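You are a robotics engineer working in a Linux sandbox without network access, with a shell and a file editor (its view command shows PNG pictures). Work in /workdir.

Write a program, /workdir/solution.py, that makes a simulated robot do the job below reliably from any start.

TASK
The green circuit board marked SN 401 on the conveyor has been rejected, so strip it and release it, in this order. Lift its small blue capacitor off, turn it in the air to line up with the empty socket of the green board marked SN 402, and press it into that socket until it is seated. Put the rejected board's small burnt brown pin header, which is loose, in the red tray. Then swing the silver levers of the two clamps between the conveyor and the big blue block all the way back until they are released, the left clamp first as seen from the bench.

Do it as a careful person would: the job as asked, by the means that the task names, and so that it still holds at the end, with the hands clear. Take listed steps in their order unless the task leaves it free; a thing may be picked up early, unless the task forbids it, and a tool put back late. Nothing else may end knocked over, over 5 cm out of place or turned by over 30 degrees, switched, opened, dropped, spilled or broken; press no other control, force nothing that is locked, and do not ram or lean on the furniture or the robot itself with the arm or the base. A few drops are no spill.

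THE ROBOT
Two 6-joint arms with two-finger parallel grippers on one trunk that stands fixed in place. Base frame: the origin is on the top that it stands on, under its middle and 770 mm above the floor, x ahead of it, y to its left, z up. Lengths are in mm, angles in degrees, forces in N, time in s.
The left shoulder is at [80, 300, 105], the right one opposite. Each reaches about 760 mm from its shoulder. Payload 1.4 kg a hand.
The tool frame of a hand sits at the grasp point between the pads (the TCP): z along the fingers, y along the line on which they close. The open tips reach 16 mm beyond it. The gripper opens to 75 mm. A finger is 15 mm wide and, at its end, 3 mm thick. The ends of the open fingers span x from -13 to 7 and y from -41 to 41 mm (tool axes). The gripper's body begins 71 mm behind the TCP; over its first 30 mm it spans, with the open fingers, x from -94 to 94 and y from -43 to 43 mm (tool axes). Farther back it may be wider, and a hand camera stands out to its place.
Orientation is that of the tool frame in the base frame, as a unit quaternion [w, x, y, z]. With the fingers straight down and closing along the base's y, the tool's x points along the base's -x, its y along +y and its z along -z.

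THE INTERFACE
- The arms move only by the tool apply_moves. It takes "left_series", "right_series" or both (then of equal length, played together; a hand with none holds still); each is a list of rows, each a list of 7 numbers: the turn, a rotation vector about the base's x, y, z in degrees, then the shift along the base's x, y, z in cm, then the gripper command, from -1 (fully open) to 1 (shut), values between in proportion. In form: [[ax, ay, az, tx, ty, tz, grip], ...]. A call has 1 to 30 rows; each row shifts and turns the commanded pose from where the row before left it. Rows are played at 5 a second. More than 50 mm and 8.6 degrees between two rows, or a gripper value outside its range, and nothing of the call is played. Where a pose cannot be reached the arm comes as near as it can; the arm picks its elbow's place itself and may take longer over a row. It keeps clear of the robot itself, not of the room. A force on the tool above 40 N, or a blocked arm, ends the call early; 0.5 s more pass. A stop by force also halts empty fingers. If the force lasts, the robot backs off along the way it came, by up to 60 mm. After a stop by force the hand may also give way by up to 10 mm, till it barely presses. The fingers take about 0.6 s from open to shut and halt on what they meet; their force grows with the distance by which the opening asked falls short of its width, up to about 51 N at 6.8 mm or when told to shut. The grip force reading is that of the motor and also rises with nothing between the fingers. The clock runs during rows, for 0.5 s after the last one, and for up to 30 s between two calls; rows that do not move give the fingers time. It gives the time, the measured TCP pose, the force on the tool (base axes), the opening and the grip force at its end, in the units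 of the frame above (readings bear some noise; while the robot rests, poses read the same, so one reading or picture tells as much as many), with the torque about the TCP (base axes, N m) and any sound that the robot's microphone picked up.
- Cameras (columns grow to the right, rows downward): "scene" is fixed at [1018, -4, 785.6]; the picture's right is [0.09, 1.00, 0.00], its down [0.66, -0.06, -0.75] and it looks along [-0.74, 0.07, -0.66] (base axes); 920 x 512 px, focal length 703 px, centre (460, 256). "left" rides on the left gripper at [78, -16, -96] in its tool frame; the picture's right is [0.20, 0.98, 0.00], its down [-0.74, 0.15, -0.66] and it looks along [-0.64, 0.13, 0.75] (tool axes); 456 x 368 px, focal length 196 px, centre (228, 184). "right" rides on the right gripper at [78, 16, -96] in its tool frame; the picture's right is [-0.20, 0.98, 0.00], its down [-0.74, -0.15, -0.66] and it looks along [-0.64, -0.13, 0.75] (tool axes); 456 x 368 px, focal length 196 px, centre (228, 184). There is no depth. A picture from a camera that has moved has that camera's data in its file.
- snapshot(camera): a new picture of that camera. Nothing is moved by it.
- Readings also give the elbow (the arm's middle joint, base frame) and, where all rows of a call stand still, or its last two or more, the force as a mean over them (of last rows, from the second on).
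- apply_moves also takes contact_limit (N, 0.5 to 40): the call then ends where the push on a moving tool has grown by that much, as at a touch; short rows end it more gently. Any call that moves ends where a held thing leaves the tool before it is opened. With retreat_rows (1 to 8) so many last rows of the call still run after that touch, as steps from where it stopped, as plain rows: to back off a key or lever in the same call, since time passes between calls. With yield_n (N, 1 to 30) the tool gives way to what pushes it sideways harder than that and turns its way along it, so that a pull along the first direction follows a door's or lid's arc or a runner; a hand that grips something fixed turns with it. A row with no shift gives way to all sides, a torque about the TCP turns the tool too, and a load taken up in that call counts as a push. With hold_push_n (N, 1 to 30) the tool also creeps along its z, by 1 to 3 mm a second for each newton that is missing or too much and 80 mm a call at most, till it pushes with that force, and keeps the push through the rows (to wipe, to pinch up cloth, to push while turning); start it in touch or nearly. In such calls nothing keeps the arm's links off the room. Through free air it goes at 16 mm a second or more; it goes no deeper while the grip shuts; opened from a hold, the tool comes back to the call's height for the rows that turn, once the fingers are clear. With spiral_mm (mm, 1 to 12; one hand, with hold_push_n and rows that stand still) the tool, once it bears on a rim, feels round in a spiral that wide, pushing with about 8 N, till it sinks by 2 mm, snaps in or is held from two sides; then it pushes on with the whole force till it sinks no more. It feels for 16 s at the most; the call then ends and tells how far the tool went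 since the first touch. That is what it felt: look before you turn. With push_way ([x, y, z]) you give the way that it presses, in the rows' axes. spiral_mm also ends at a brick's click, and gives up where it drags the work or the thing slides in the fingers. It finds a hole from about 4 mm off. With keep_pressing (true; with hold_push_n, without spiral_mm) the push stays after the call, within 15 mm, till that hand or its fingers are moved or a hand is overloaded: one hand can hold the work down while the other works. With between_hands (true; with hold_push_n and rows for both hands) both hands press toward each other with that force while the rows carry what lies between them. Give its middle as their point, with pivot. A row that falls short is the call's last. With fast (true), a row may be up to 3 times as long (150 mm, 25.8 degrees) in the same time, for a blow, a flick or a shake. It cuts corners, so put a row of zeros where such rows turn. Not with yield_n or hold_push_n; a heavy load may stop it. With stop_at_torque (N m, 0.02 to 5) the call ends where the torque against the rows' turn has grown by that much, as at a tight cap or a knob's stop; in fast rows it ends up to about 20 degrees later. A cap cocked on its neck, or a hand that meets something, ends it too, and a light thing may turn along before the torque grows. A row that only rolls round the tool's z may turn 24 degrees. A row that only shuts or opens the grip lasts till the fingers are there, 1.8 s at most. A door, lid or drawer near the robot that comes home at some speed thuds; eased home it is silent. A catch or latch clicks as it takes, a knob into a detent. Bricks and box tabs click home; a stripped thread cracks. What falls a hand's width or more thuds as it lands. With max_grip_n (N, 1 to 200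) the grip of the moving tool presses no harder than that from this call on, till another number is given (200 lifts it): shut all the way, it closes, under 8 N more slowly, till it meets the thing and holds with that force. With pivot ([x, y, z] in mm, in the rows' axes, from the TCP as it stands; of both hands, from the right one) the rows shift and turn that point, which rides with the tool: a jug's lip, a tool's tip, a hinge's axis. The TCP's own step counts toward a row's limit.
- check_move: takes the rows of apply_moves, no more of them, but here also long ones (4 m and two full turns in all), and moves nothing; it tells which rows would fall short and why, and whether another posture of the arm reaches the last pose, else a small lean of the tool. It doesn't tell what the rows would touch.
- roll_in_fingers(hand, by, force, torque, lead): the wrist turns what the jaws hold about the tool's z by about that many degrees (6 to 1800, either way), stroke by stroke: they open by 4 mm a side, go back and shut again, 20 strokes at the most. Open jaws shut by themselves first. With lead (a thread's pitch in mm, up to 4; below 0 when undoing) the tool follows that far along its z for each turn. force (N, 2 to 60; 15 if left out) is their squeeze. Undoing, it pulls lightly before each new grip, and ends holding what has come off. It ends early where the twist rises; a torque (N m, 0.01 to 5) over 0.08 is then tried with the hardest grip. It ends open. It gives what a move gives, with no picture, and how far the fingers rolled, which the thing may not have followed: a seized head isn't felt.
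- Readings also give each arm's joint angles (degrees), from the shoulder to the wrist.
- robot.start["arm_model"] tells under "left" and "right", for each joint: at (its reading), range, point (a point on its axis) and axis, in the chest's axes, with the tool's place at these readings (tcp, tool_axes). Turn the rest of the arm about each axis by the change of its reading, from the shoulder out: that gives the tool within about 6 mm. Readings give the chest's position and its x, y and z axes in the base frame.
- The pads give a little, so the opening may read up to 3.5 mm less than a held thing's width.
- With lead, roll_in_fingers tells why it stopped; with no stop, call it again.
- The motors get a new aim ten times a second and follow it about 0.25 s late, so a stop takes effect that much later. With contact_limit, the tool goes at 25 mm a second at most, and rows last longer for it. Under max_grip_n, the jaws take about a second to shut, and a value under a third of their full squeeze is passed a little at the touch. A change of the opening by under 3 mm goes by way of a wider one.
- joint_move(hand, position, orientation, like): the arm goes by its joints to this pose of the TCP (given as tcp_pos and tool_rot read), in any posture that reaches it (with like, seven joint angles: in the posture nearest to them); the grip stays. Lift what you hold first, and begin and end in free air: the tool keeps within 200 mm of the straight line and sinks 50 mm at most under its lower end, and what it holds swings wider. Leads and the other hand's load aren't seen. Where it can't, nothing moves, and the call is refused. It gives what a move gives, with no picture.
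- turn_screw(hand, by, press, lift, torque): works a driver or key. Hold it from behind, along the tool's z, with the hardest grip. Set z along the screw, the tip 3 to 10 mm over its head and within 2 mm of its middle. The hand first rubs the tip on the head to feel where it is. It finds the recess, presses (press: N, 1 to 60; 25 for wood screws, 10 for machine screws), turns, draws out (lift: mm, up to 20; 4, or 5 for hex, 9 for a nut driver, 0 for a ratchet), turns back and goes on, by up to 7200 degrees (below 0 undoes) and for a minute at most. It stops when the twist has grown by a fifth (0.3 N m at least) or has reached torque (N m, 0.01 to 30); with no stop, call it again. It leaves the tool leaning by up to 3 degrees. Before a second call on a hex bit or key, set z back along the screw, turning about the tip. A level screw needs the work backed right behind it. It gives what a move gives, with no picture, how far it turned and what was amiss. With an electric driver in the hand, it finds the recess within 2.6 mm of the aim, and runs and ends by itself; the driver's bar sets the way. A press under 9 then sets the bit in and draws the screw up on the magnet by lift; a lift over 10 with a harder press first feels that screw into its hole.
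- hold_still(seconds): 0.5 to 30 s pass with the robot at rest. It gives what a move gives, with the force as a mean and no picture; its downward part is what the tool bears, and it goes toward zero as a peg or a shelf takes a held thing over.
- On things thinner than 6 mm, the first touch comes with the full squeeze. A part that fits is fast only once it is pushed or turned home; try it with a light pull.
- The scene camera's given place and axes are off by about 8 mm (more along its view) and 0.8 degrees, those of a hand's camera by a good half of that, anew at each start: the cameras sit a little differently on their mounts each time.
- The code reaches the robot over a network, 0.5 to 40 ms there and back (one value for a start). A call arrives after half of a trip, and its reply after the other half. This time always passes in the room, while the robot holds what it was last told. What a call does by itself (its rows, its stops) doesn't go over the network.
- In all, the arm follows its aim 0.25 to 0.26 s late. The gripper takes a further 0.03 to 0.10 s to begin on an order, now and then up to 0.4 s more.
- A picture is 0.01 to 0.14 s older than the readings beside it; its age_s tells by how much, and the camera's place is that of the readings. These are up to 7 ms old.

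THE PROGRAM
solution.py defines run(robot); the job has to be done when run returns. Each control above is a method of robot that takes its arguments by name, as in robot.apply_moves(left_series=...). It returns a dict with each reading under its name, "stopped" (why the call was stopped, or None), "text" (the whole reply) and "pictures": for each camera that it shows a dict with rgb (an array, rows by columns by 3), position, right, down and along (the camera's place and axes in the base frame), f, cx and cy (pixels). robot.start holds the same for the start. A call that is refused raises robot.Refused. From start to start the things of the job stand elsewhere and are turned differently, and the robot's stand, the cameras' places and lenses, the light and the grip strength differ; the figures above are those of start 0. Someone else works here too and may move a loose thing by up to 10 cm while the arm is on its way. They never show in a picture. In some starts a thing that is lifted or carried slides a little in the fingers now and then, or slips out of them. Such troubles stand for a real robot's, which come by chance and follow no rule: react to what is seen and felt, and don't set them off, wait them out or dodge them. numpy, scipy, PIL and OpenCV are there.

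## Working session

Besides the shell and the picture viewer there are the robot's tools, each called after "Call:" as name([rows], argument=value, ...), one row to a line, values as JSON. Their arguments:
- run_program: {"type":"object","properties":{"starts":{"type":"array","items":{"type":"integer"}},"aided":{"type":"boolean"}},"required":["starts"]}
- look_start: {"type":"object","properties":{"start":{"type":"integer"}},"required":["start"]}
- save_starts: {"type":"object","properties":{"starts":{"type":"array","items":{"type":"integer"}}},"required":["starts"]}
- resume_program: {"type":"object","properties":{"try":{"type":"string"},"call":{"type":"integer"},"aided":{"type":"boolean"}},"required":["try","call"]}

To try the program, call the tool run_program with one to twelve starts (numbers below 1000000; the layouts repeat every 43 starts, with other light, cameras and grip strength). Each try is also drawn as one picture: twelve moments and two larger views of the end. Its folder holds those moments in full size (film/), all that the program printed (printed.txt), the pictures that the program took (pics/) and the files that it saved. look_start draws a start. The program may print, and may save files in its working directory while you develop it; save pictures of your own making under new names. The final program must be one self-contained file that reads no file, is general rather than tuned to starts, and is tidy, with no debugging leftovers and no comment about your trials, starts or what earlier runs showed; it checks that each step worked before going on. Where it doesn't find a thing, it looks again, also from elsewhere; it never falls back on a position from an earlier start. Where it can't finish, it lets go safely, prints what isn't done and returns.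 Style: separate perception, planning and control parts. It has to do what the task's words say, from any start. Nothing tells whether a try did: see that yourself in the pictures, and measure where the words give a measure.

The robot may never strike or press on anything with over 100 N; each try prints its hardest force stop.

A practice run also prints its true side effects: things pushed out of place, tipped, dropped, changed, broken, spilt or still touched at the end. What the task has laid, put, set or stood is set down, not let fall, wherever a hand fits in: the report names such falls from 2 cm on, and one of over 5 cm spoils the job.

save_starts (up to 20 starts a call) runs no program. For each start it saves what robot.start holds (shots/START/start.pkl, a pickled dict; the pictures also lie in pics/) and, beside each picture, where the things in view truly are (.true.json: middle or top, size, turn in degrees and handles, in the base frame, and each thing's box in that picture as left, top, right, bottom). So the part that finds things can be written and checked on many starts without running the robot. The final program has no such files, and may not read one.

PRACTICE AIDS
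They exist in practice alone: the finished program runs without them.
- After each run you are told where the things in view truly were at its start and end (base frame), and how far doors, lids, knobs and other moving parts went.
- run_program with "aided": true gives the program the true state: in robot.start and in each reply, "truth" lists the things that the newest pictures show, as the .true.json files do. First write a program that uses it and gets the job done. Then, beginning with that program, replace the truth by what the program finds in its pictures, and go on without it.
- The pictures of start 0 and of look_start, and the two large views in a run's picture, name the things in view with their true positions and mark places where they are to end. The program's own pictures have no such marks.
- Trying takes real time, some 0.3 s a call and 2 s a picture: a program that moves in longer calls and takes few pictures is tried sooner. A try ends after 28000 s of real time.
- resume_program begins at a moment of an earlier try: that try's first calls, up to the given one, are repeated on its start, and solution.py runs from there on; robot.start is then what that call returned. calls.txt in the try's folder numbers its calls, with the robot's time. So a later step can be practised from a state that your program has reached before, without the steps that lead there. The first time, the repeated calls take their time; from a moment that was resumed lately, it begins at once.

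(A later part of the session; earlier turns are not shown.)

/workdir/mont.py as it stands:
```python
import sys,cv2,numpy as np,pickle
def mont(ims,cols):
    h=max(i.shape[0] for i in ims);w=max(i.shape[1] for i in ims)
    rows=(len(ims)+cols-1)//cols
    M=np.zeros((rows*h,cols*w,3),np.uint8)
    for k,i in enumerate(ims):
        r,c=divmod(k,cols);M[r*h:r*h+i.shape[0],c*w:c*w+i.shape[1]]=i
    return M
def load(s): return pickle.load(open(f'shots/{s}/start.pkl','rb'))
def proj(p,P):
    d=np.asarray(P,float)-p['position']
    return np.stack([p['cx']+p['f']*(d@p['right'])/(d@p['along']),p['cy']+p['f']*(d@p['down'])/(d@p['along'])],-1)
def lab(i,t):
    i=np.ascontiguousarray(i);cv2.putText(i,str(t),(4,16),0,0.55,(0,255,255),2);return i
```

Call:
run_program(starts=[0])

```text
start 0: the program ran to its end; ended at 12 s after 27 calls; force stops 0; side effects: none; picture: runs/006_start0/film.png
truly, at the start (base frame, mm): blue capacitor middle [524.0, 124.0, 174.0], turned -48.0 degrees; board SN 402 socket top [242.0, 121.0, 2.0], turned 53.0 degrees; burnt pin header middle [495.0, 124.0, 162.0], turned -90.0 degrees; reject tray middle [192.0, -149.0, 16.0], turned -32.0 degrees; left swing clamp middle [594.0, 187.0, 199.0], turned to 58.0 degrees (shut 0.0, open 58.0); right swing clamp middle [594.0, 59.0, 198.0], turned to 58.0 degrees (shut 0.0, open 58.0); board carrier middle [524.0, -376.0, 156.0], turned -90.0 degrees; left clamp piston middle [568.0, 192.0, 169.0], slid to 1.6 (shut 0.0, open 4.0); board carrier middle [524.0, 124.0, 156.0], turned -90.0 degrees; circuit board middle [524.0, 124.0, 159.0], turned -90.0 degrees; small pin header middle [625.0, -308.0, 165.0], turned -115.0 degrees; small pin header middle [628.0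, -332.0, 165.0], turned -68.0 degrees; small pin header middle [631.0, -356.0, 165.0], turned -71.0 degrees; small pin header middle [625.0, -380.0, 165.0], turned -74.0 degrees; small pin header middle [654.0, -312.0, 165.0], turned -77.0 degrees; small pin header middle [651.0, -360.0, 165.0], turned -83.0 degrees
truly, at the end (base frame, mm): blue capacitor middle [524.0, 124.0, 174.0], turned -48.0 degrees; board SN 402 socket top [242.0, 121.0, 2.0], turned 53.0 degrees; burnt pin header middle [495.0, 124.0, 162.0], turned -90.0 degrees; reject tray middle [192.0, -149.0, 16.0], turned -32.0 degrees; left swing clamp middle [594.0, 187.0, 199.0], turned to 58.0 degrees (shut 0.0, open 58.0); right swing clamp middle [594.0, 59.0, 198.0], turned to 58.0 degrees (shut 0.0, open 58.0); circuit board middle [242.0, 121.0, 4.0], turned 53.0 degrees; right socket contact middle [258.0, 142.0, 4.0], slid to -0.0 (shut 0.0, open 2.0); board carrier middle [524.0, -376.0, 156.0], turned -90.0 degrees; lamp switch middle [280.0, -445.0, 65.0], turned to 0.0 degrees (shut 0.0, open 90.0); main switch middle [205.0, -445.0, 65.0], turned to 90.0 degrees (shut 0.0, open 90.0); board carrier middle [524.0, 124.0, 156.0], turned -90.0 degrees; circuit board middle [524.0, 124.0, 159.0], turned -90.0 degrees; small pin header middle [625.0, -308.0, 165.0], turned -115.0 degrees; small pin header middle [628.0, -332.0, 165.0], turned -68.0 degrees; small pin header middle [631.0, -356.0, 165.0], turned -71.0 degrees
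truly, parts that move: left swing clamp turns from 0 (shut) to 58 (open) degrees: 58 at the start, 58 to 58 on the way, 58 at the end; right swing clamp turns from 0 (shut) to 58 (open) degrees: 58 at the start, 58 to 58 on the way, 58 at the end; left clamp piston slides from 0 (shut) to 4 (open) mm: 1.6 at the start, 1.6 to 1.6 on the way, 1.6 at the end; lamp switch turns from 0 (shut) to 90 (open) degrees: 0 at the start, 0 to 0 on the way, 0 at the end; main switch turns from 0 (shut) to 90 (open) degrees: 90 at the start, 90 to 90 on the way, 90 at the end; right socket contact slides from 0 (shut) to 2 (open) mm: -0 at the start, -0 to -0 on the way, -0 at the end; right clamp piston slides from 0 (shut) to 4 (open) mm: 1.6 at the start, 1.6 to 1.6 on the way, 1.6 at the end
left [330, 120, 200] (0, 45) 1.3 [331.0, 118.2, 198.8] [44.3, -11.9, 0.0, 105.7, 50.1, 119.0, 34.1] None
right [300, -80, 260] (80, 30) 2.4 [302.3, -79.5, 259.6] [36.9, 5.2, 0.0, 68.7, 82.7, 70.2, -38.5] None
refused it found no way there; nothing moved
left [330, 90, 200] (-90, 45) 3.8 [330.1, 90.9, 199.7] [24.6, 0.0, 0.0, 92.7, 64.5, 50.4, -56.6] None
right [330, -280, 260] (0, 30) 4.9 [329.5, -279.7, 260.0] [5.0, -10.9, 0.0, 84.6, 76.4, 92.2, 4.2] None
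left [490, 160, 250] (-48, 40) 6.1 [490.3, 159.1, 251.3] [12.7, 24.1, 0.0, 50.9, 70.5, 67.9, -28.7] None
left [505, 145, 215] (-48, 32) 7.0 [503.4, 144.5, 216.2] [15.9, 35.7, 0.0, 37.8, 78.7, 73.3, -28.4] None
left [490, 160, 270] (-48, 40) 7.9 [492.3, 160.2, 268.3] [12.8, 28.8, 0.0, 38.8, 78.0, 68.7, -28.4] None
left [330, 200, 200] (-48, 20) 9.2 [330.9, 199.3, 198.0] [18.6, -2.2, 0.0, 89.6, 74.8, 79.8, -28.1] None
left [250, 130, 70] (-37, 0) 10.1 [249.7, 129.9, 71.5] [41.0, 6.9, 0.0, 109.5, 63.4, 89.6, 3.9] None
left [250, 130, 40] (53, 0) 11.3 [249.7, 129.5, 39.8] [32.0, 0.0, 0.0, 124.5, 55.7, 89.9, 84.5] None
left [245, 125, 45] (53, 35) 12.3 [244.9, 124.5, 44.1] [55.9, 6.1, 0.0, 118.3, 68.1, 122.3, 112.4] None
```

```bash
cd /workdir; ls runs/006_start0/pics/*.png; python3 - <<'E'
from mont import *
import glob
fs=[f for f in sorted(glob.glob('runs/006_start0/pics/*.png')) if '000_' not in f]
h=[lab(cv2.resize(cv2.imread(f),None,fx=1.4,fy=1.4,interpolation=cv2.INTER_CUBIC),f[-13:]) for f in fs if 'scene' not in f]
cv2.imwrite('v/m.png',mont(h,3))
s=[lab(cv2.imread(f)[:,250:850],f[-13:]) for f in fs if 'scene' in f]
cv2.imwrite('v/c.png',mont(s,3))
E
```

```text
runs/006_start0/pics/000_left.png
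runs/006_start0/pics/000_right.png
runs/006_start0/pics/000_scene.png
runs/006_start0/pics/003_right.png
runs/006_start0/pics/004_scene.png
runs/006_start0/pics/006_right.png
runs/006_start0/pics/007_scene.png
runs/006_start0/pics/009_right.png
runs/006_start0/pics/010_scene.png
runs/006_start0/pics/011_left.png
runs/006_start0/pics/014_left.png
runs/006_start0/pics/015_scene.png
runs/006_start0/pics/017_left.png
runs/006_start0/pics/018_scene.png
runs/006_start0/pics/022_left.png
runs/006_start0/pics/024_left.png
runs/006_start0/pics/027_left.png
runs/006_start0/pics/028_scene.png
```

View /workdir/v/m.png

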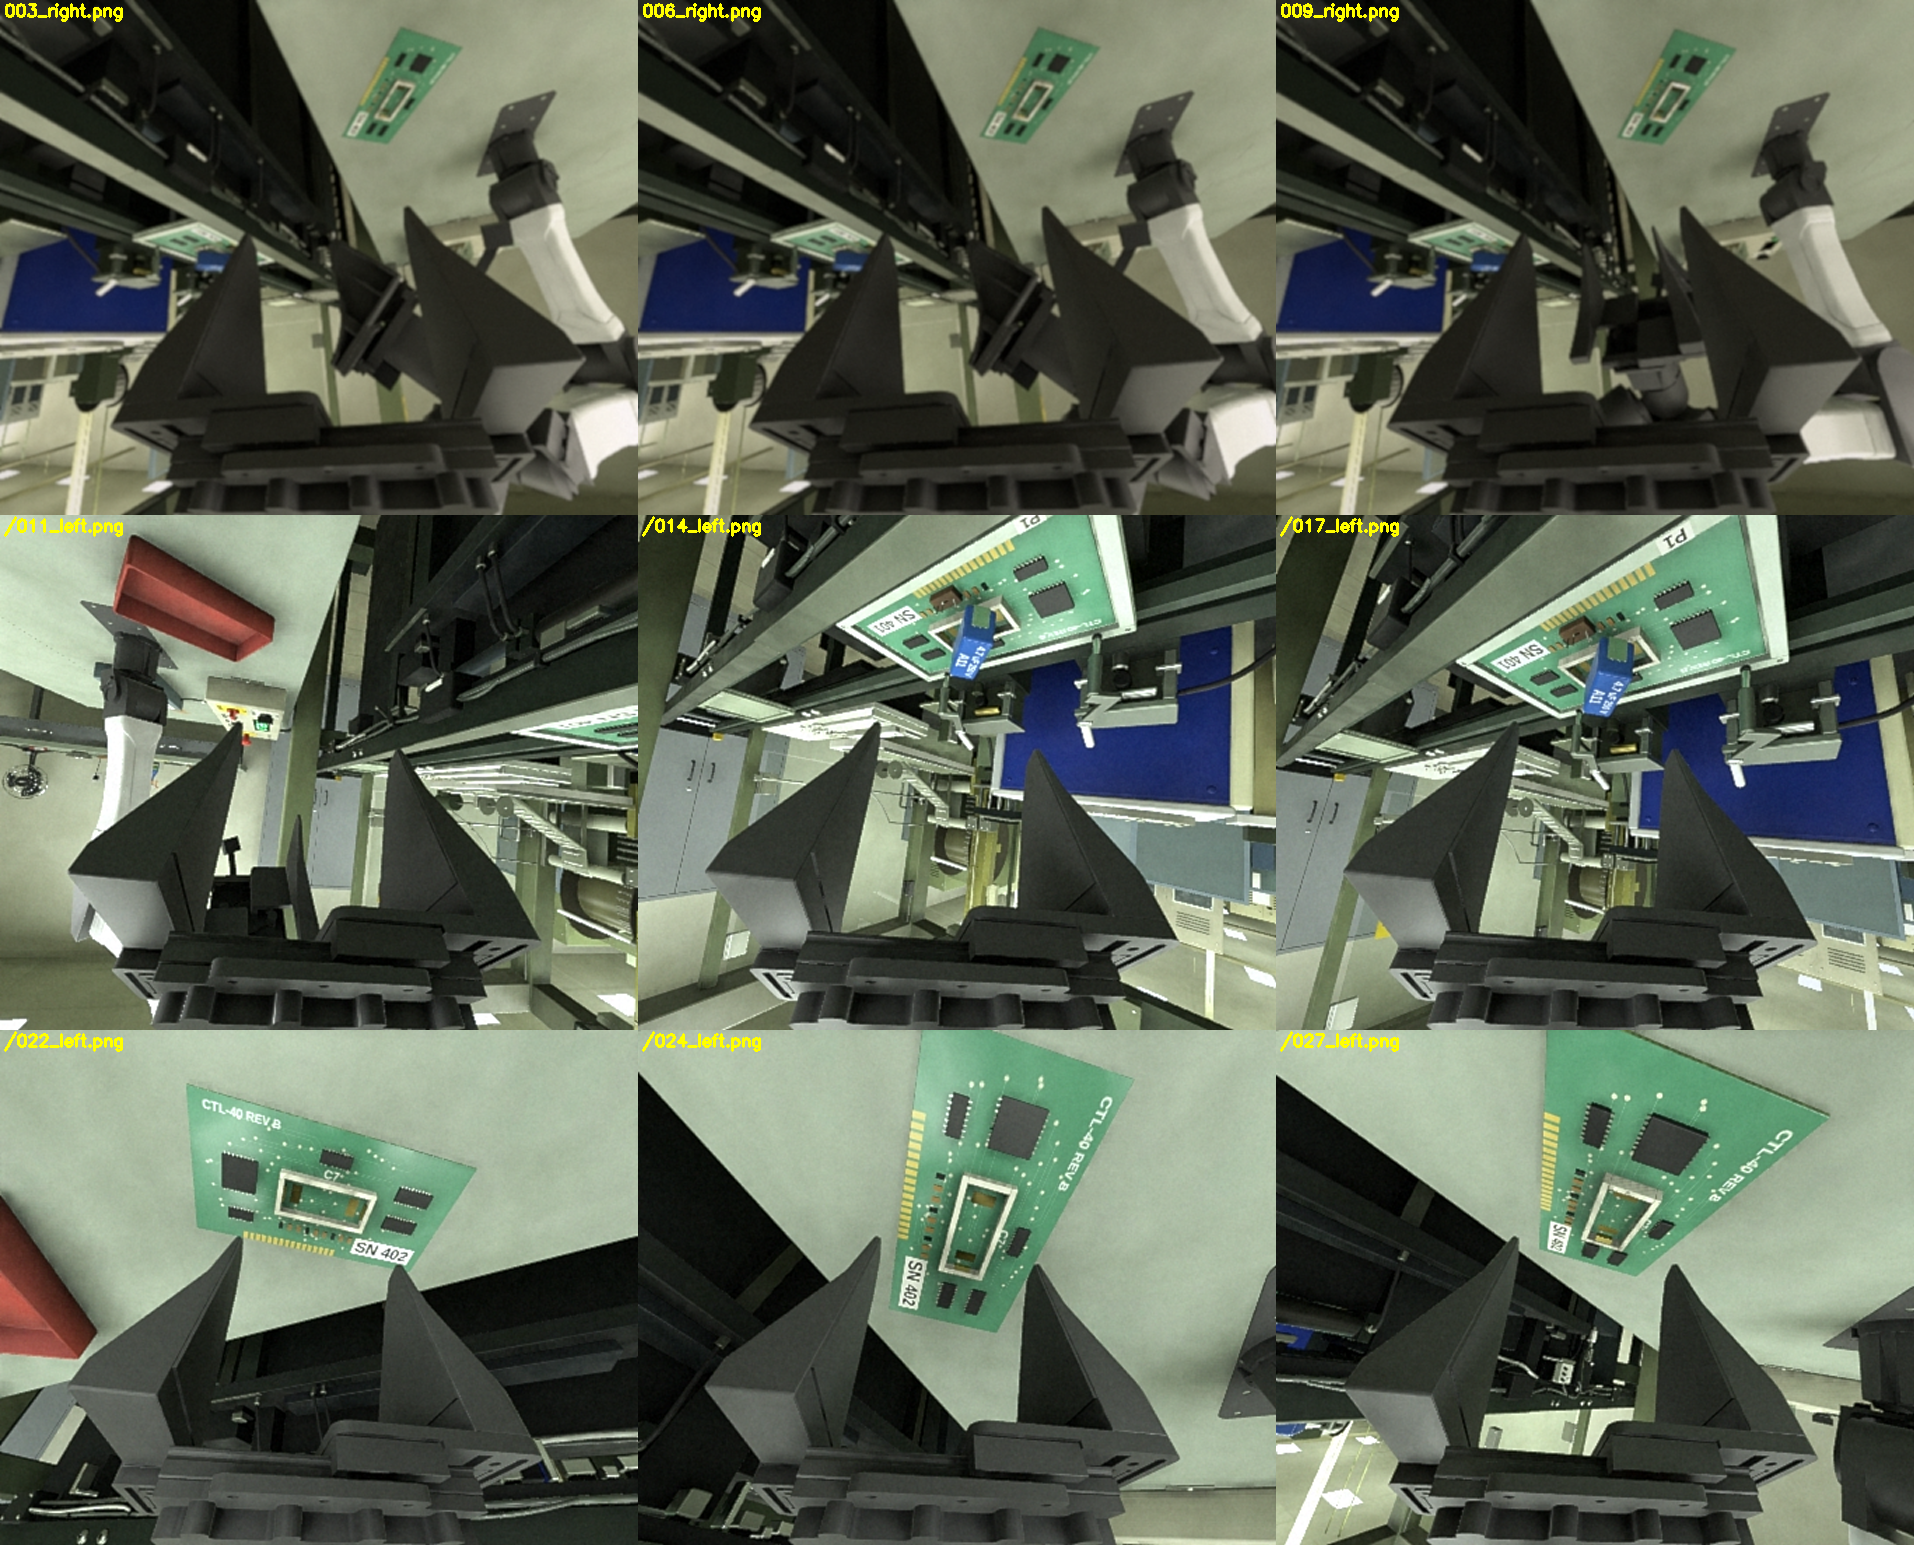

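View /workdir/v/c.png

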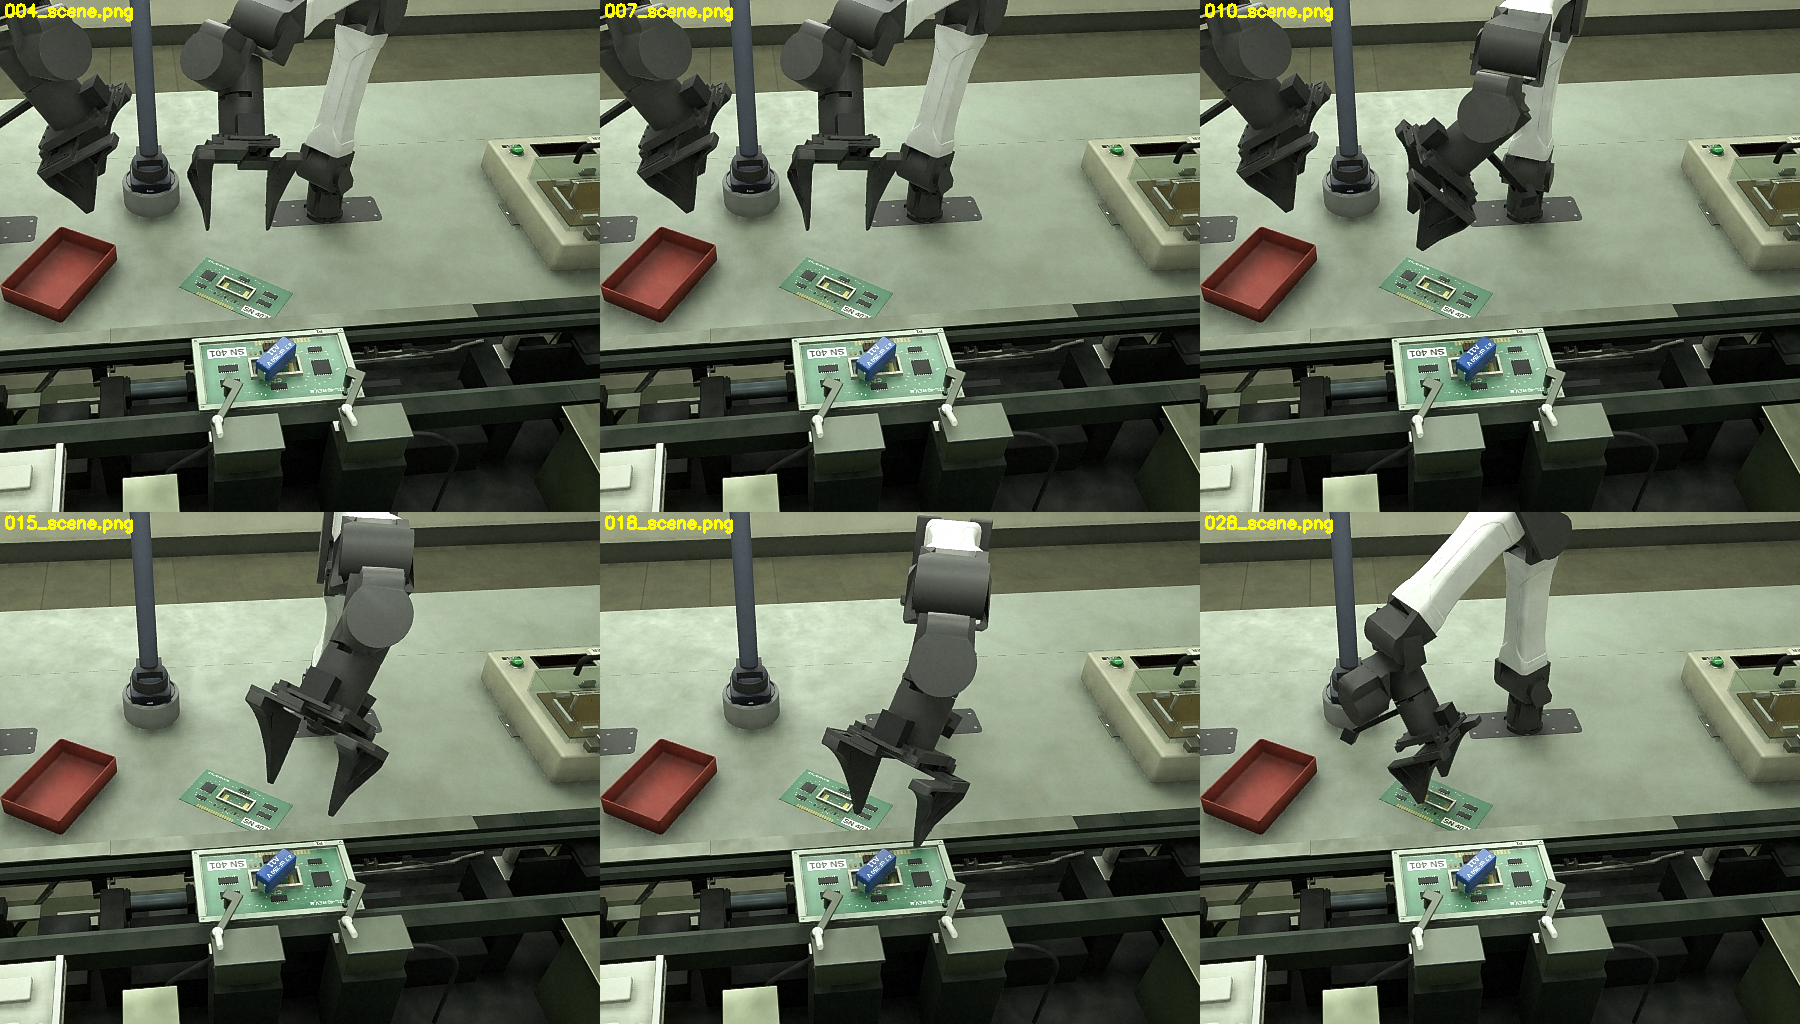

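```bash
cd /workdir; cat > dev.py <<'E'
import numpy as np,pickle
from scipy.spatial.transform import Rotation as Rot
def tool(yaw,tilt,roll=0):
    R0=np.diag([-1.,1,-1])
    return Rot.from_euler('z',yaw,degrees=True).as_matrix()@Rot.from_euler('y',-tilt,degrees=True).as_matrix()@R0@Rot.from_euler('z',roll,degrees=True).as_matrix()
def quat(R):
    x,y,z,w=Rot.from_matrix(R).as_quat();return [float(w),float(x),float(y),float(z)]
def mat(q): return Rot.from_quat([q[1],q[2],q[3],q[0]]).as_matrix()
class D:
    def __init__(s,robot): s.robot=robot;s.log=[];s.r=robot.start
    def jm(s,h,p,*o):
        try: r=s.robot.joint_move(hand=h,position=[float(v) for v in p],orientation=quat(tool(*o)))
        except s.robot.Refused as e: print('refused',p,o,e);return False
        s.r=r
        if r['stopped']: print(h,p,o,r['stopped'])
        return True
    def mv(s,h,rows,**k):
        s.r=s.robot.apply_moves(**{h+'_series':[[float(v) for v in r] for r in rows]},**k);return s.r
    def snap(s,c):
        r=s.robot.snapshot(camera=c);s.log.append((c,r['pictures'][c],s.r))
    def save(s): pickle.dump(s.log,open('log.pkl','wb'))
E
cat > solution.py <<'E'
import sys
sys.path.insert(0,'/workdir')
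from dev import *
def run(robot):
    d=D(robot);np.set_printoptions(precision=1,suppress=True)
    S=np.array([242,121,0.])
    def look(yaw,tilt,back,h,g=-1):
        R=tool(yaw,tilt);c=S+[-back*np.cos(np.radians(yaw)),-back*np.sin(np.radians(yaw)),h]
        p=c-R@[78,-16,-96]
        if d.jm('left',p,yaw,tilt):
            d.mv('left',[[0,0,0,0,0,0,g]]*3);d.snap('left')
    d.jm('left',[300,200,200],-40,20)
    look(-37,-25,-10,155);look(-37,0,30,135);look(-37,20,60,105);look(-80,20,55,105);look(0,20,55,105);look(53,20,55,105)
    look(53,35,70,80);look(-37,35,50,80);look(-127,35,70,80);look(-127,10,40,125)
    for g in [-0.5,0,0.5,1]: look(-37,-10,0,160,g)
    # small moves
    d.jm('left',[260,130,80],-30,35)
    p0=np.array([260,130,80.]);cmd=p0.copy()
    print('jm',np.array(d.r['left_tcp_pos'])-cmd)
    for step in [[0,0,0]]*2+[[1,0,0]]*5+[[-1,0,0]]*5+[[0,1,0]]*5+[[0,-1,0]]*5+[[0,0,1]]*5+[[0,0,-1]]*5+[[20,0,0],[-20,0,0],[0,20,0],[0,-20,0],[0,0,20],[0,0,-20]]:
        r=d.mv('left',[[0,0,0,*(np.array(step)/10),1]]);cmd+=step
        print(step,cmd-p0,np.array(r['left_tcp_pos'])-cmd,np.degrees(Rot.from_matrix(mat(r['left_tool_rot'])@tool(-30,35).T).as_rotvec()),r['left_ft_force'])
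    d.mv('left',[[0,0,0,0,0,3,-1]]*4)
    d.jm('left',[430,200,270],-40,30)
    for p,o in [([520,140,250],(-48,40)),([540,150,250],(0,42)),([505,145,215],(-48,32)),([520,100,225],(-80,50)),([600,150,260],(-15,55))]:
        if d.jm('left',p,*o): d.mv('left',[[0,0,0,0,0,0,-1]]*2);d.snap('left')
    d.jm('left',[430,300,270],0,30)
    d.jm('right',[430,-100,270],30,35)
    for p,o in [([500,90,240],(42,55)),([520,20,250],(20,50))]:
        if d.jm('right',p,*o): d.mv('right',[[0,0,0,0,0,0,-1]]*2);d.snap('right')
    d.save()
E
```

```text
(no output)
```

Call:
run_program(starts=[0])

```text
start 0: the program ran to its end; ended at 78 s after 107 calls; force stops 0; side effects: none; picture: runs/007_start0/film.png
truly, at the start (base frame, mm): blue capacitor middle [524.0, 124.0, 174.0], turned -48.0 degrees; board SN 402 socket top [242.0, 121.0, 2.0], turned 53.0 degrees; burnt pin header middle [495.0, 124.0, 162.0], turned -90.0 degrees; reject tray middle [192.0, -149.0, 16.0], turned -32.0 degrees; left swing clamp middle [594.0, 187.0, 199.0], turned to 58.0 degrees (shut 0.0, open 58.0); right swing clamp middle [594.0, 59.0, 198.0], turned to 58.0 degrees (shut 0.0, open 58.0); board carrier middle [524.0, -376.0, 156.0], turned -90.0 degrees; left clamp piston middle [568.0, 192.0, 169.0], slid to 1.6 (shut 0.0, open 4.0); board carrier middle [524.0, 124.0, 156.0], turned -90.0 degrees; circuit board middle [524.0, 124.0, 159.0], turned -90.0 degrees; small pin header middle [625.0, -308.0, 165.0], turned -115.0 degrees; small pin header middle [628.0, -332.0, 165.0], turned -68.0 degrees; small pin header middle [631.0, -356.0, 165.0], turned -71.0 degrees; small pin header middle [625.0, -380.0, 165.0], turned -74.0 degrees; small pin header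 middle [654.0, -312.0, 165.0], turned -77.0 degrees; small pin header middle [651.0, -360.0, 165.0], turned -83.0 degrees
truly, at the end (base frame, mm): blue capacitor middle [524.0, 124.0, 174.0], turned -48.0 degrees; board SN 402 socket top [242.0, 121.0, 2.0], turned 53.0 degrees; burnt pin header middle [495.0, 124.0, 162.0], turned -90.0 degrees; reject tray middle [192.0, -149.0, 16.0], turned -32.0 degrees; left swing clamp middle [594.0, 187.0, 199.0], turned to 58.0 degrees (shut 0.0, open 58.0); right swing clamp middle [594.0, 59.0, 198.0], turned to 58.0 degrees (shut 0.0, open 58.0); right clamp piston middle [568.0, 65.0, 169.0], slid to 1.6 (shut 0.0, open 4.0); circuit board middle [524.0, 124.0, 159.0], turned -90.0 degrees; board carrier middle [524.0, 124.0, 156.0], turned -90.0 degrees; left clamp piston middle [568.0, 192.0, 169.0], slid to 1.6 (shut 0.0, open 4.0); small pin header middle [625.0, -308.0, 165.0], turned -115.0 degrees; small pin header middle [654.0, -312.0, 165.0], turned -77.0 degrees; small pin header middle [628.0, -332.0, 165.0], turned -68.0 degrees; circuit board middle [242.0, 121.0, 4.0], turned 53.0 degrees; board carrier middle [524.0, 659.0, 156.0], turned -90.0 degrees; small pin header middle [657.0, -336.0, 165.0], turned -80.0 degrees
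truly, parts that move: left swing clamp turns from 0 (shut) to 58 (open) degrees: 58 at the start, 58 to 58 on the way, 58 at the end; right swing clamp turns from 0 (shut) to 58 (open) degrees: 58 at the start, 58 to 58 on the way, 58 at the end; left clamp piston slides from 0 (shut) to 4 (open) mm: 1.6 at the start, 1.6 to 1.6 on the way, 1.6 at the end; right socket contact slides from 0 (shut) to 2 (open) mm: -0 at the start, -0 to -0 on the way, -0 at the end; left socket contact slides from 0 (shut) to 2 (open) mm: -0 at the start, -0 to -0 on the way, -0 at the end; lamp switch turns from 0 (shut) to 90 (open) degrees: 0 at the start, 0 to 0 on the way, 0 at the end; right clamp piston slides from 0 (shut) to 4 (open) mm: 1.6 at the start, 1.6 to 1.6 on the way, 1.6 at the end
0. ] [-0.8, 1.6, -0.3]
[1, 0, 0] [3. 0. 0.] [-1.5  0.5 -1. ] [-0.1  0.2  0.2] [-0.1, 0.1, -0.2]
[1, 0, 0] [4. 0. 0.] [-1.7  0.7 -1.1] [-0.1  0.2  0.3] [-1.9, 1.8, -0.9]
[1, 0, 0] [5. 0. 0.] [-1.3  1.7 -1. ] [0.1 0.2 0.4] [-2.5, 1.2, -2.0]
[-1, 0, 0] [4. 0. 0.] [-0.4  1.6 -1. ] [0.1 0.2 0.4] [-0.3, -1.0, -0.3]
[-1, 0, 0] [3. 0. 0.] [-0.1  0.8 -0.4] [-0.   0.1  0.1] [0.9, 0.0, 0.1]
[-1, 0, 0] [2. 0. 0.] [ 0.2  0.2 -0.1] [-0.1 -0.  -0.2] [1.2, 0.1, -0.2]
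[-1, 0, 0] [1. 0. 0.] [ 0.8 -0.3  0. ] [-0.1 -0.  -0.2] [0.6, -0.5, -0.2]
[-1, 0, 0] [0. 0. 0.] [ 0.5 -1.4  0.6] [-0.2 -0.1 -0.3] [1.7, -0.3, -0.1]
[0, 1, 0] [0. 1. 0.] [ 0.7 -1.4  0.6] [-0.3  0.  -0.1] [1.2, -1.9, 0.7]
[0, 1, 0] [0. 2. 0.] [ 1.  -1.4  0.2] [-0.3 -0.1  0. ] [1.1, -1.7, 0.5]
[0, 1, 0] [0. 3. 0.] [ 1.  -1.6  0. ] [-0.3 -0.1  0.1] [1.1, -1.9, 1.0]
[0, 1, 0] [0. 4. 0.] [ 1.  -1.4  0.5] [-0.3 -0.2  0.3] [0.5, -1.6, 0.2]
[0, 1, 0] [0. 5. 0.] [ 1.6 -1.2  0.3] [-0.2 -0.1  0.3] [0.7, -2.2, 1.3]
[0, -1, 0] [0. 4. 0.] [ 1.6 -0.2  0.3] [-0.2 -0.1  0.3] [0.5, -1.1, 0.5]
[0, -1, 0] [0. 3. 0.] [1.  0.  0.2] [-0.1 -0.1  0.2] [-1.1, 0.8, -0.4]
[0, -1, 0] [0. 2. 0.] [0.5 0.1 0.2] [-0.2 -0.1 -0. ] [-1.6, 2.7, -1.5]
[0, -1, 0] [0. 1. 0.] [0.5 0.3 0. ] [-0.  -0.1 -0. ] [-0.7, 2.4, -1.5]
[0, -1, 0] [0. 0. 0.] [ 0.2  0.3 -0.2] [-0.   0.1 -0.3] [-0.6, 2.3, -1.3]
[0, 0, 1] [0. 0. 1.] [ 0.6  0.2 -0.7] [-0.1 -0.1 -0.3] [-0.6, 1.3, -1.2]
[0, 0, 1] [0. 0. 2.] [ 0.8 -0.6 -0.5] [-0.2 -0.2 -0.3] [-1.1, 2.2, -1.2]
[0, 0, 1] [0. 0. 3.] [ 0.1 -1.1 -0.4] [-0.3 -0.  -0.4] [-1.0, 2.3, -1.6]
[0, 0, 1] [0. 0. 4.] [ 0.7 -1.4 -0.3] [-0.2 -0.2 -0.2] [-1.1, 1.7, -1.0]
[0, 0, 1] [0. 0. 5.] [ 0.3 -1.4 -0.8] [-0.2 -0.1 -0.3] [0.9, 1.1, -2.0]
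[0, 0, -1] [0. 0. 4.] [ 0.6 -1.2  0.2] [-0.2 -0.  -0.2] [0.4, -0.5, -0.2]
[0, 0, -1] [0. 0. 3.] [-0.2 -0.7  0.6] [-0.2 -0.1 -0.3] [1.8, -1.0, 0.6]
[0, 0, -1] [0. 0. 2.] [-0.7 -0.2  0.3] [-0.   0.2 -0.3] [1.0, -1.1, 1.3]
[0, 0, -1] [0. 0. 1.] [-0.9 -0.2  0.4] [ 0.1  0.1 -0.1] [1.1, 1.1, 1.3]
[0, 0, -1] [0. 0. 0.] [-0.6  0.   0.9] [ 0.1  0.1 -0.1] [0.1, 0.8, 1.3]
[20, 0, 0] [20.  0.  0.] [-1.3  1.3 -1.5] [0.3 0.3 0.4] [-2.7, 0.7, -0.2]
[-20, 0, 0] [0. 0. 0.] [ 0.7 -1.6  0.6] [-0.3 -0.1 -0.4] [2.8, -1.0, 1.2]
[0, 20, 0] [ 0. 20.  0.] [ 1.8 -1.6  0.3] [-0.3 -0.4  0.4] [1.8, -2.4, 0.8]
[0, -20, 0] [0. 0. 0.] [-1.4  0.6 -1.3] [ 0.1  0.4 -0.4] [-0.9, 2.8, -1.4]
[0, 0, 20] [ 0.  0. 20.] [ 0.  -1.3 -1.2] [-0.1  0.1 -0.3] [0.3, 1.2, -2.0]
[0, 0, -20] [0. 0. 0.] [-0.8 -0.5  0.8] [-0.1  0.3 -0.3] [0.4, 0.2, 1.7]
```

```bash
cd /workdir; head -5 runs/007_start0/printed.txt; python3 - <<'E'
from mont import *
L=pickle.load(open('runs/007_start0/log.pkl','rb'))
print(len(L))
cv2.imwrite('v/m.png',mont([lab(p['rgb'][:260,:,::-1],i) for i,(c,p,r) in enumerate(L)],4))
ims=[cv2.resize(L[i][1]['rgb'][:200,100:400,::-1],None,fx=3.2,fy=3.2,interpolation=cv2.INTER_CUBIC) for i in [6,7]]
cv2.imwrite('v/c.png',mont(ims,2))
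E
```

```text
left [283.7 109.6  35. ] (-37, -25) stopped (left hand): the arm was blocked; the commanded pose is now the measured one
jm [ 0.  -1.2  0. ]
[0, 0, 0] [0. 0. 0.] [-0.2 -1.1  0. ] [-0.3  0.1 -0.4] [1.5, -1.5, 1.0]
[0, 0, 0] [0. 0. 0.] [-0.2 -1.1  0. ] [-0.3  0.1 -0.4] [0.9, -1.3, 1.0]
[1, 0, 0] [1. 0. 0.] [-0.9 -0.8  0. ] [-0.3 -0.  -0.3] [-0.5, 0.6, -1.0]
21
```

View /workdir/v/m.png

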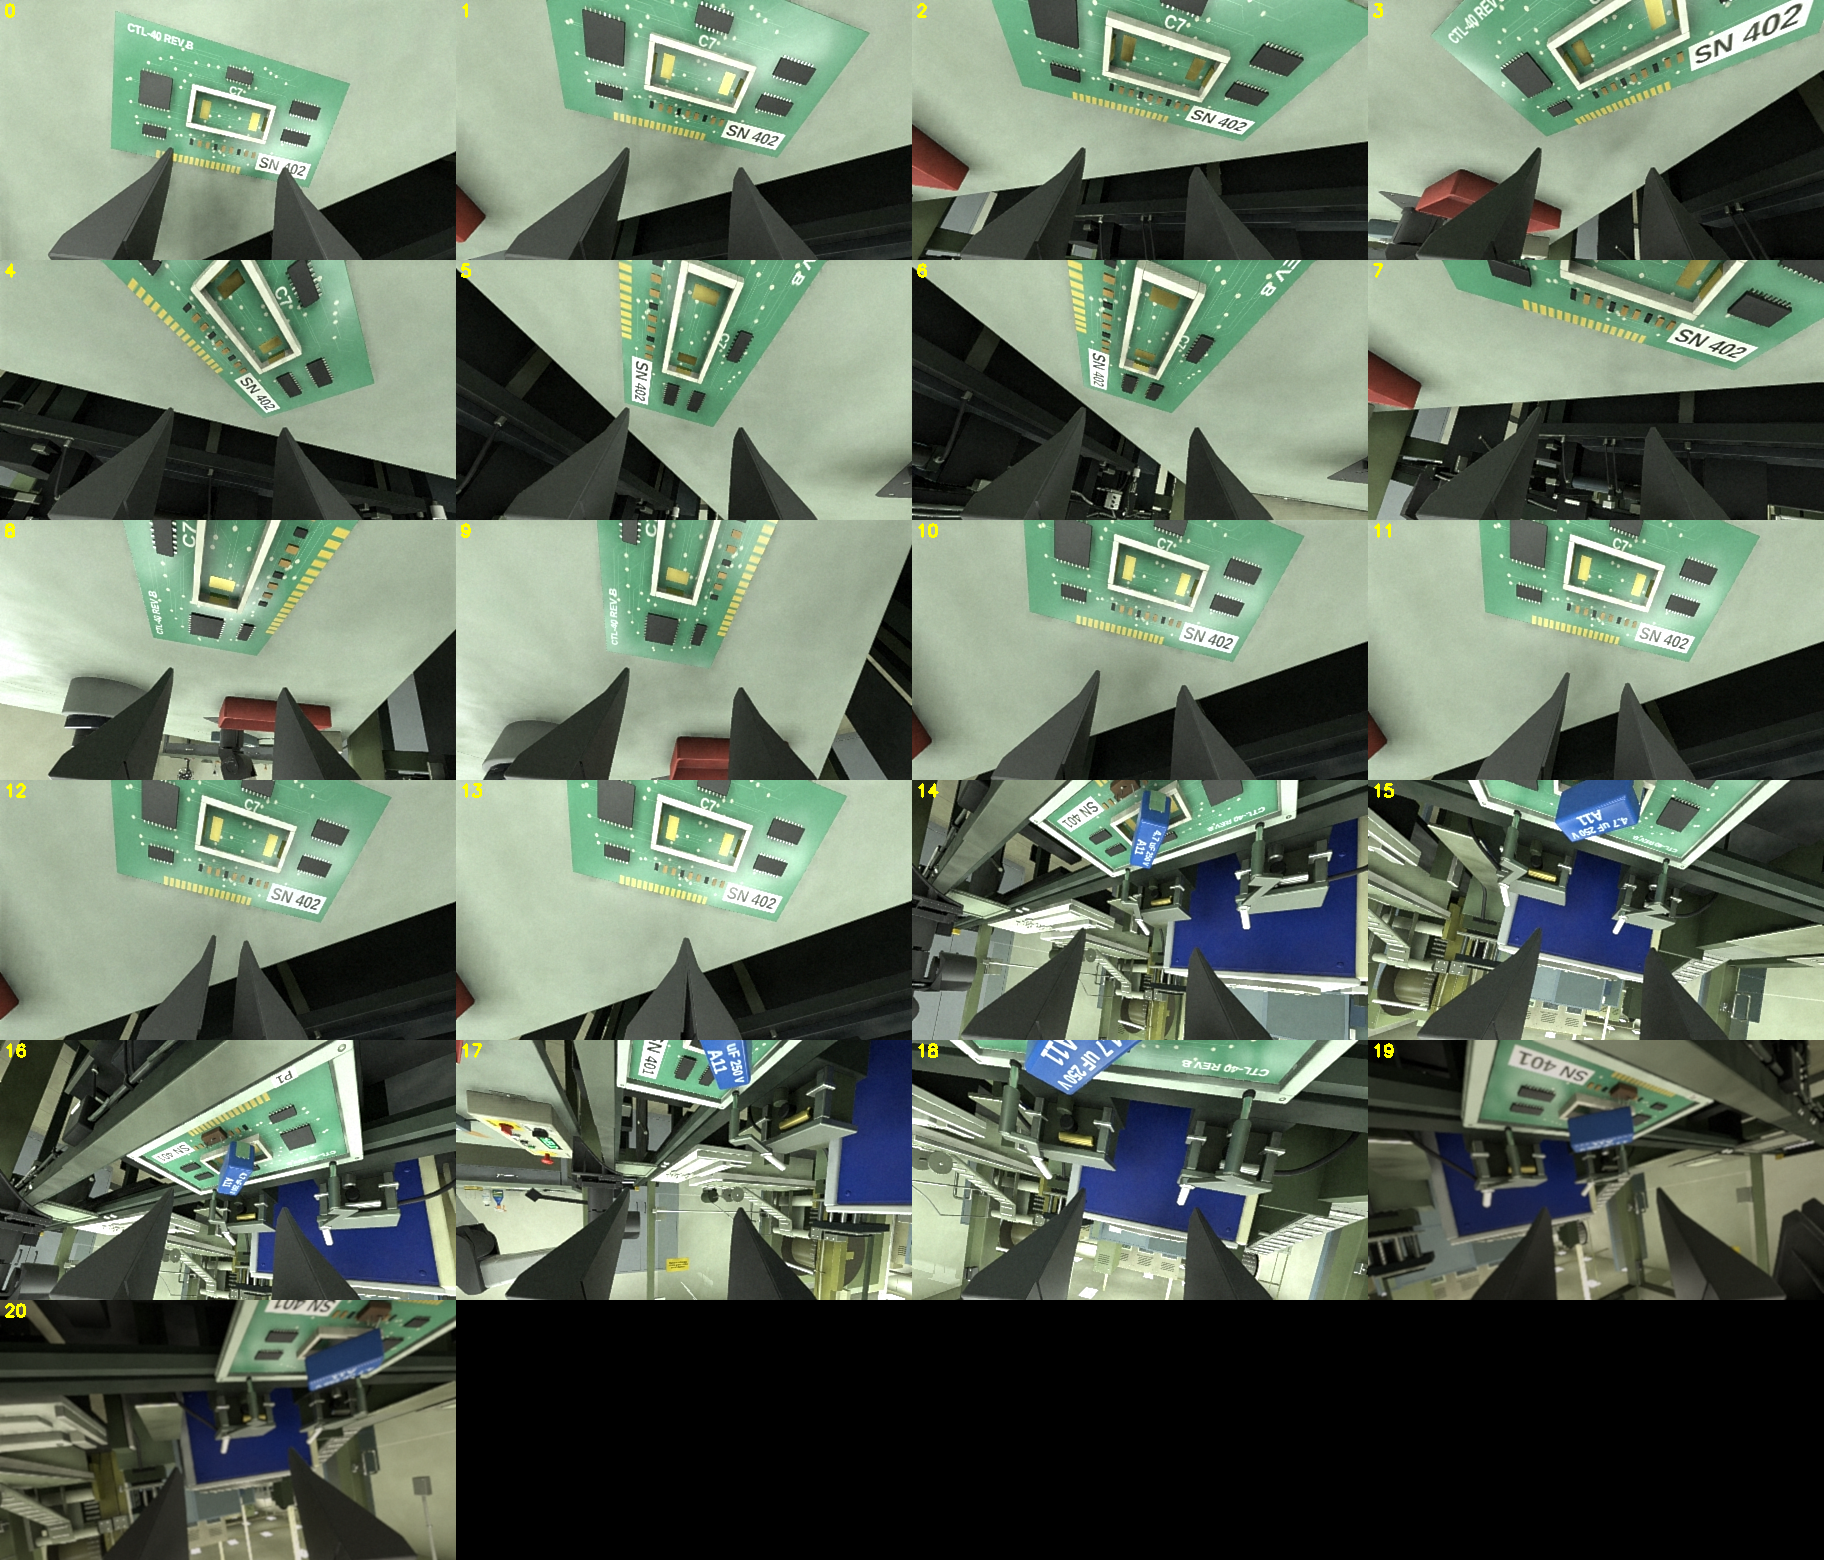

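View /workdir/v/c.png

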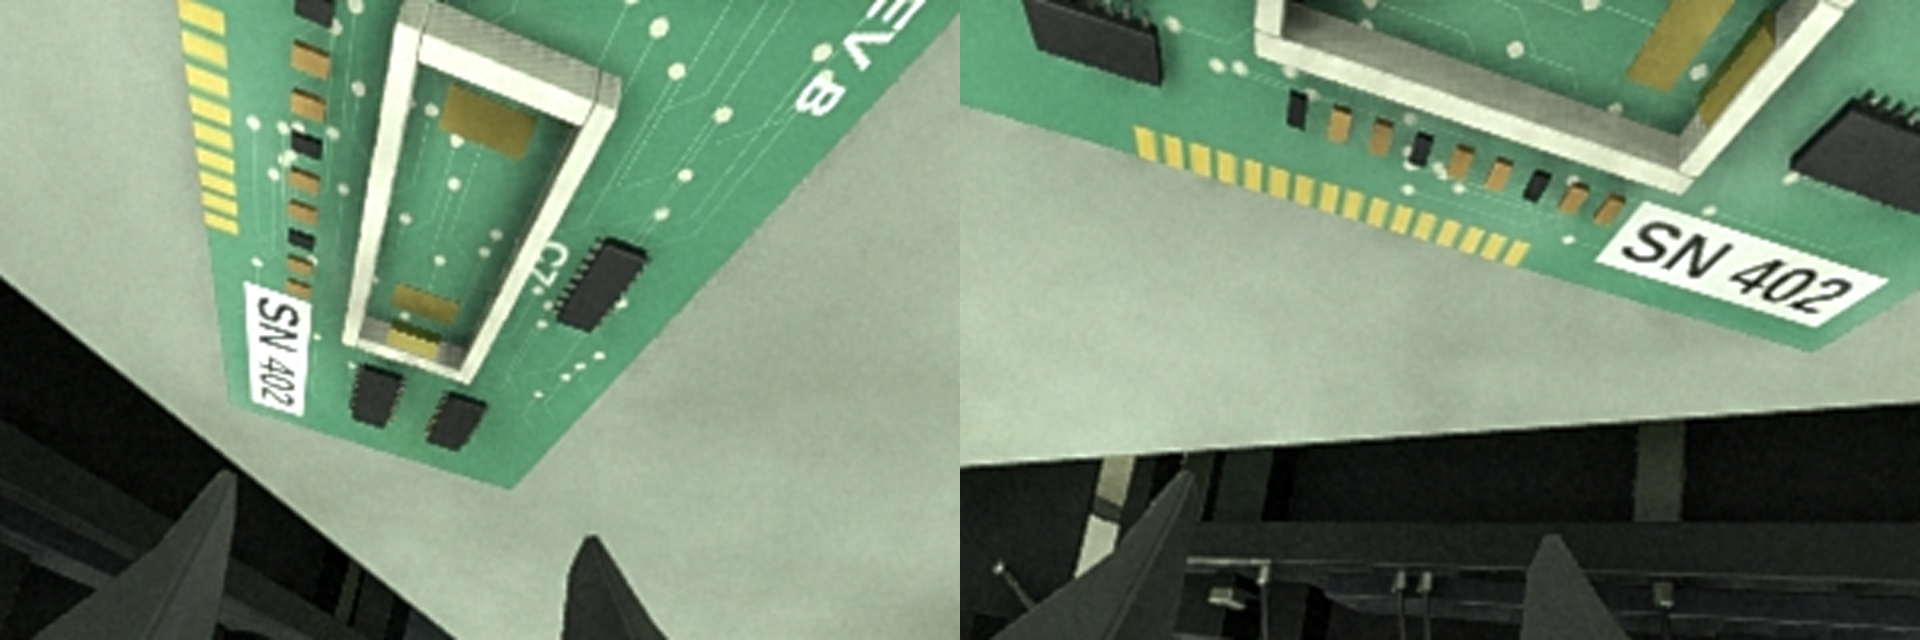

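```bash
cd /workdir; python3 - <<'E'
from mont import *
from scipy.spatial.transform import Rotation as Rot
L=pickle.load(open('runs/007_start0/log.pkl','rb'))
p=L[0][1];im=p['rgb']
f=im.astype(np.float32)
g=(f[...,1]-f[...,0])/(f[...,1]+10)
m=(cv2.GaussianBlur(g,(0,0),0.7)>0.16).astype(np.uint8)
n,l,s,c=cv2.connectedComponentsWithStats(m);k=1+np.argmax(s[1:,4])
hull=cv2.convexHull(np.argwhere(l==k)[:,::-1].astype(np.int32))
q=cv2.approxPolyDP(hull,6,True)[:,0];print(q)
img=np.array([[115,10.5],[348.5,83.5],[310,187.5],[111.5,150]],np.float32)
obj=np.array([[-79,41,0],[79,41,0],[79,-41,0],[-79,-41,0]],np.float32)
K=np.array([[p['f'],0,p['cx']-.5],[0,p['f'],p['cy']-.5],[0,0,1]])
ok,rv,tv=cv2.solvePnP(obj,img,K,None,flags=cv2.SOLVEPNP_IPPE);rv,tv=cv2.solvePnPRefineLM(obj,img,K,None,rv,tv)
print(cv2.projectPoints(obj,rv,tv,K,None)[0][:,0]-img)
R=cv2.Rodrigues(rv)[0];Rb=Rot.from_euler('z',53,degrees=True).as_matrix()
Rc=Rb@R.T;pc=np.array([242,121,1.6])-Rc@tv[:,0]
Rr=np.array([p['right'],p['down'],p['along']]).T
print(pc,p['position'],np.degrees(Rot.from_matrix(Rc@Rr.T).as_rotvec()))
s=10
U,V=np.meshgrid(np.arange(-85,85,1/s),np.arange(46,-46,-1/s))
P=np.stack([U,V,0*U],-1)@R.T+tv[:,0]
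uv=(P[...,:2]/P[...,2:]*p['f']+K[:2,2]).astype(np.float32)
o=cv2.remap(im[...,::-1].copy(),uv[...,0],uv[...,1],cv2.INTER_CUBIC)
for x in range(-80,81,10): cv2.line(o,((x+85)*s,0),((x+85)*s,920),(0,0,255),1);cv2.putText(o,str(x),((x+85)*s+2,14),0,.5,(0,0,0),1)
for y in range(-40,41,10): cv2.line(o,(0,(46-y)*s),(1700,(46-y)*s),(0,0,255),1);cv2.putText(o,str(y),(2,(46-y)*s-2),0,.5,(0,0,0),1)
cv2.imwrite('v/c.png',o)
print(-R.T@tv[:,0])
E
```

```text
[[349  83]
 [308 187]
 [110 147]
 [116  12]]
[[ 0.52884674  0.23919201]
 [ 0.58413696 -0.06253052]
 [-0.4975891  -0.6611328 ]
 [-0.80680084  0.309021  ]]
[229.99261167 102.77192415 148.18950817] [248.6 117.9 163.1] [ 0.57434412 -4.92562571  1.8396348 ]
[-21.78381534  -1.38040318 146.58950817]
```

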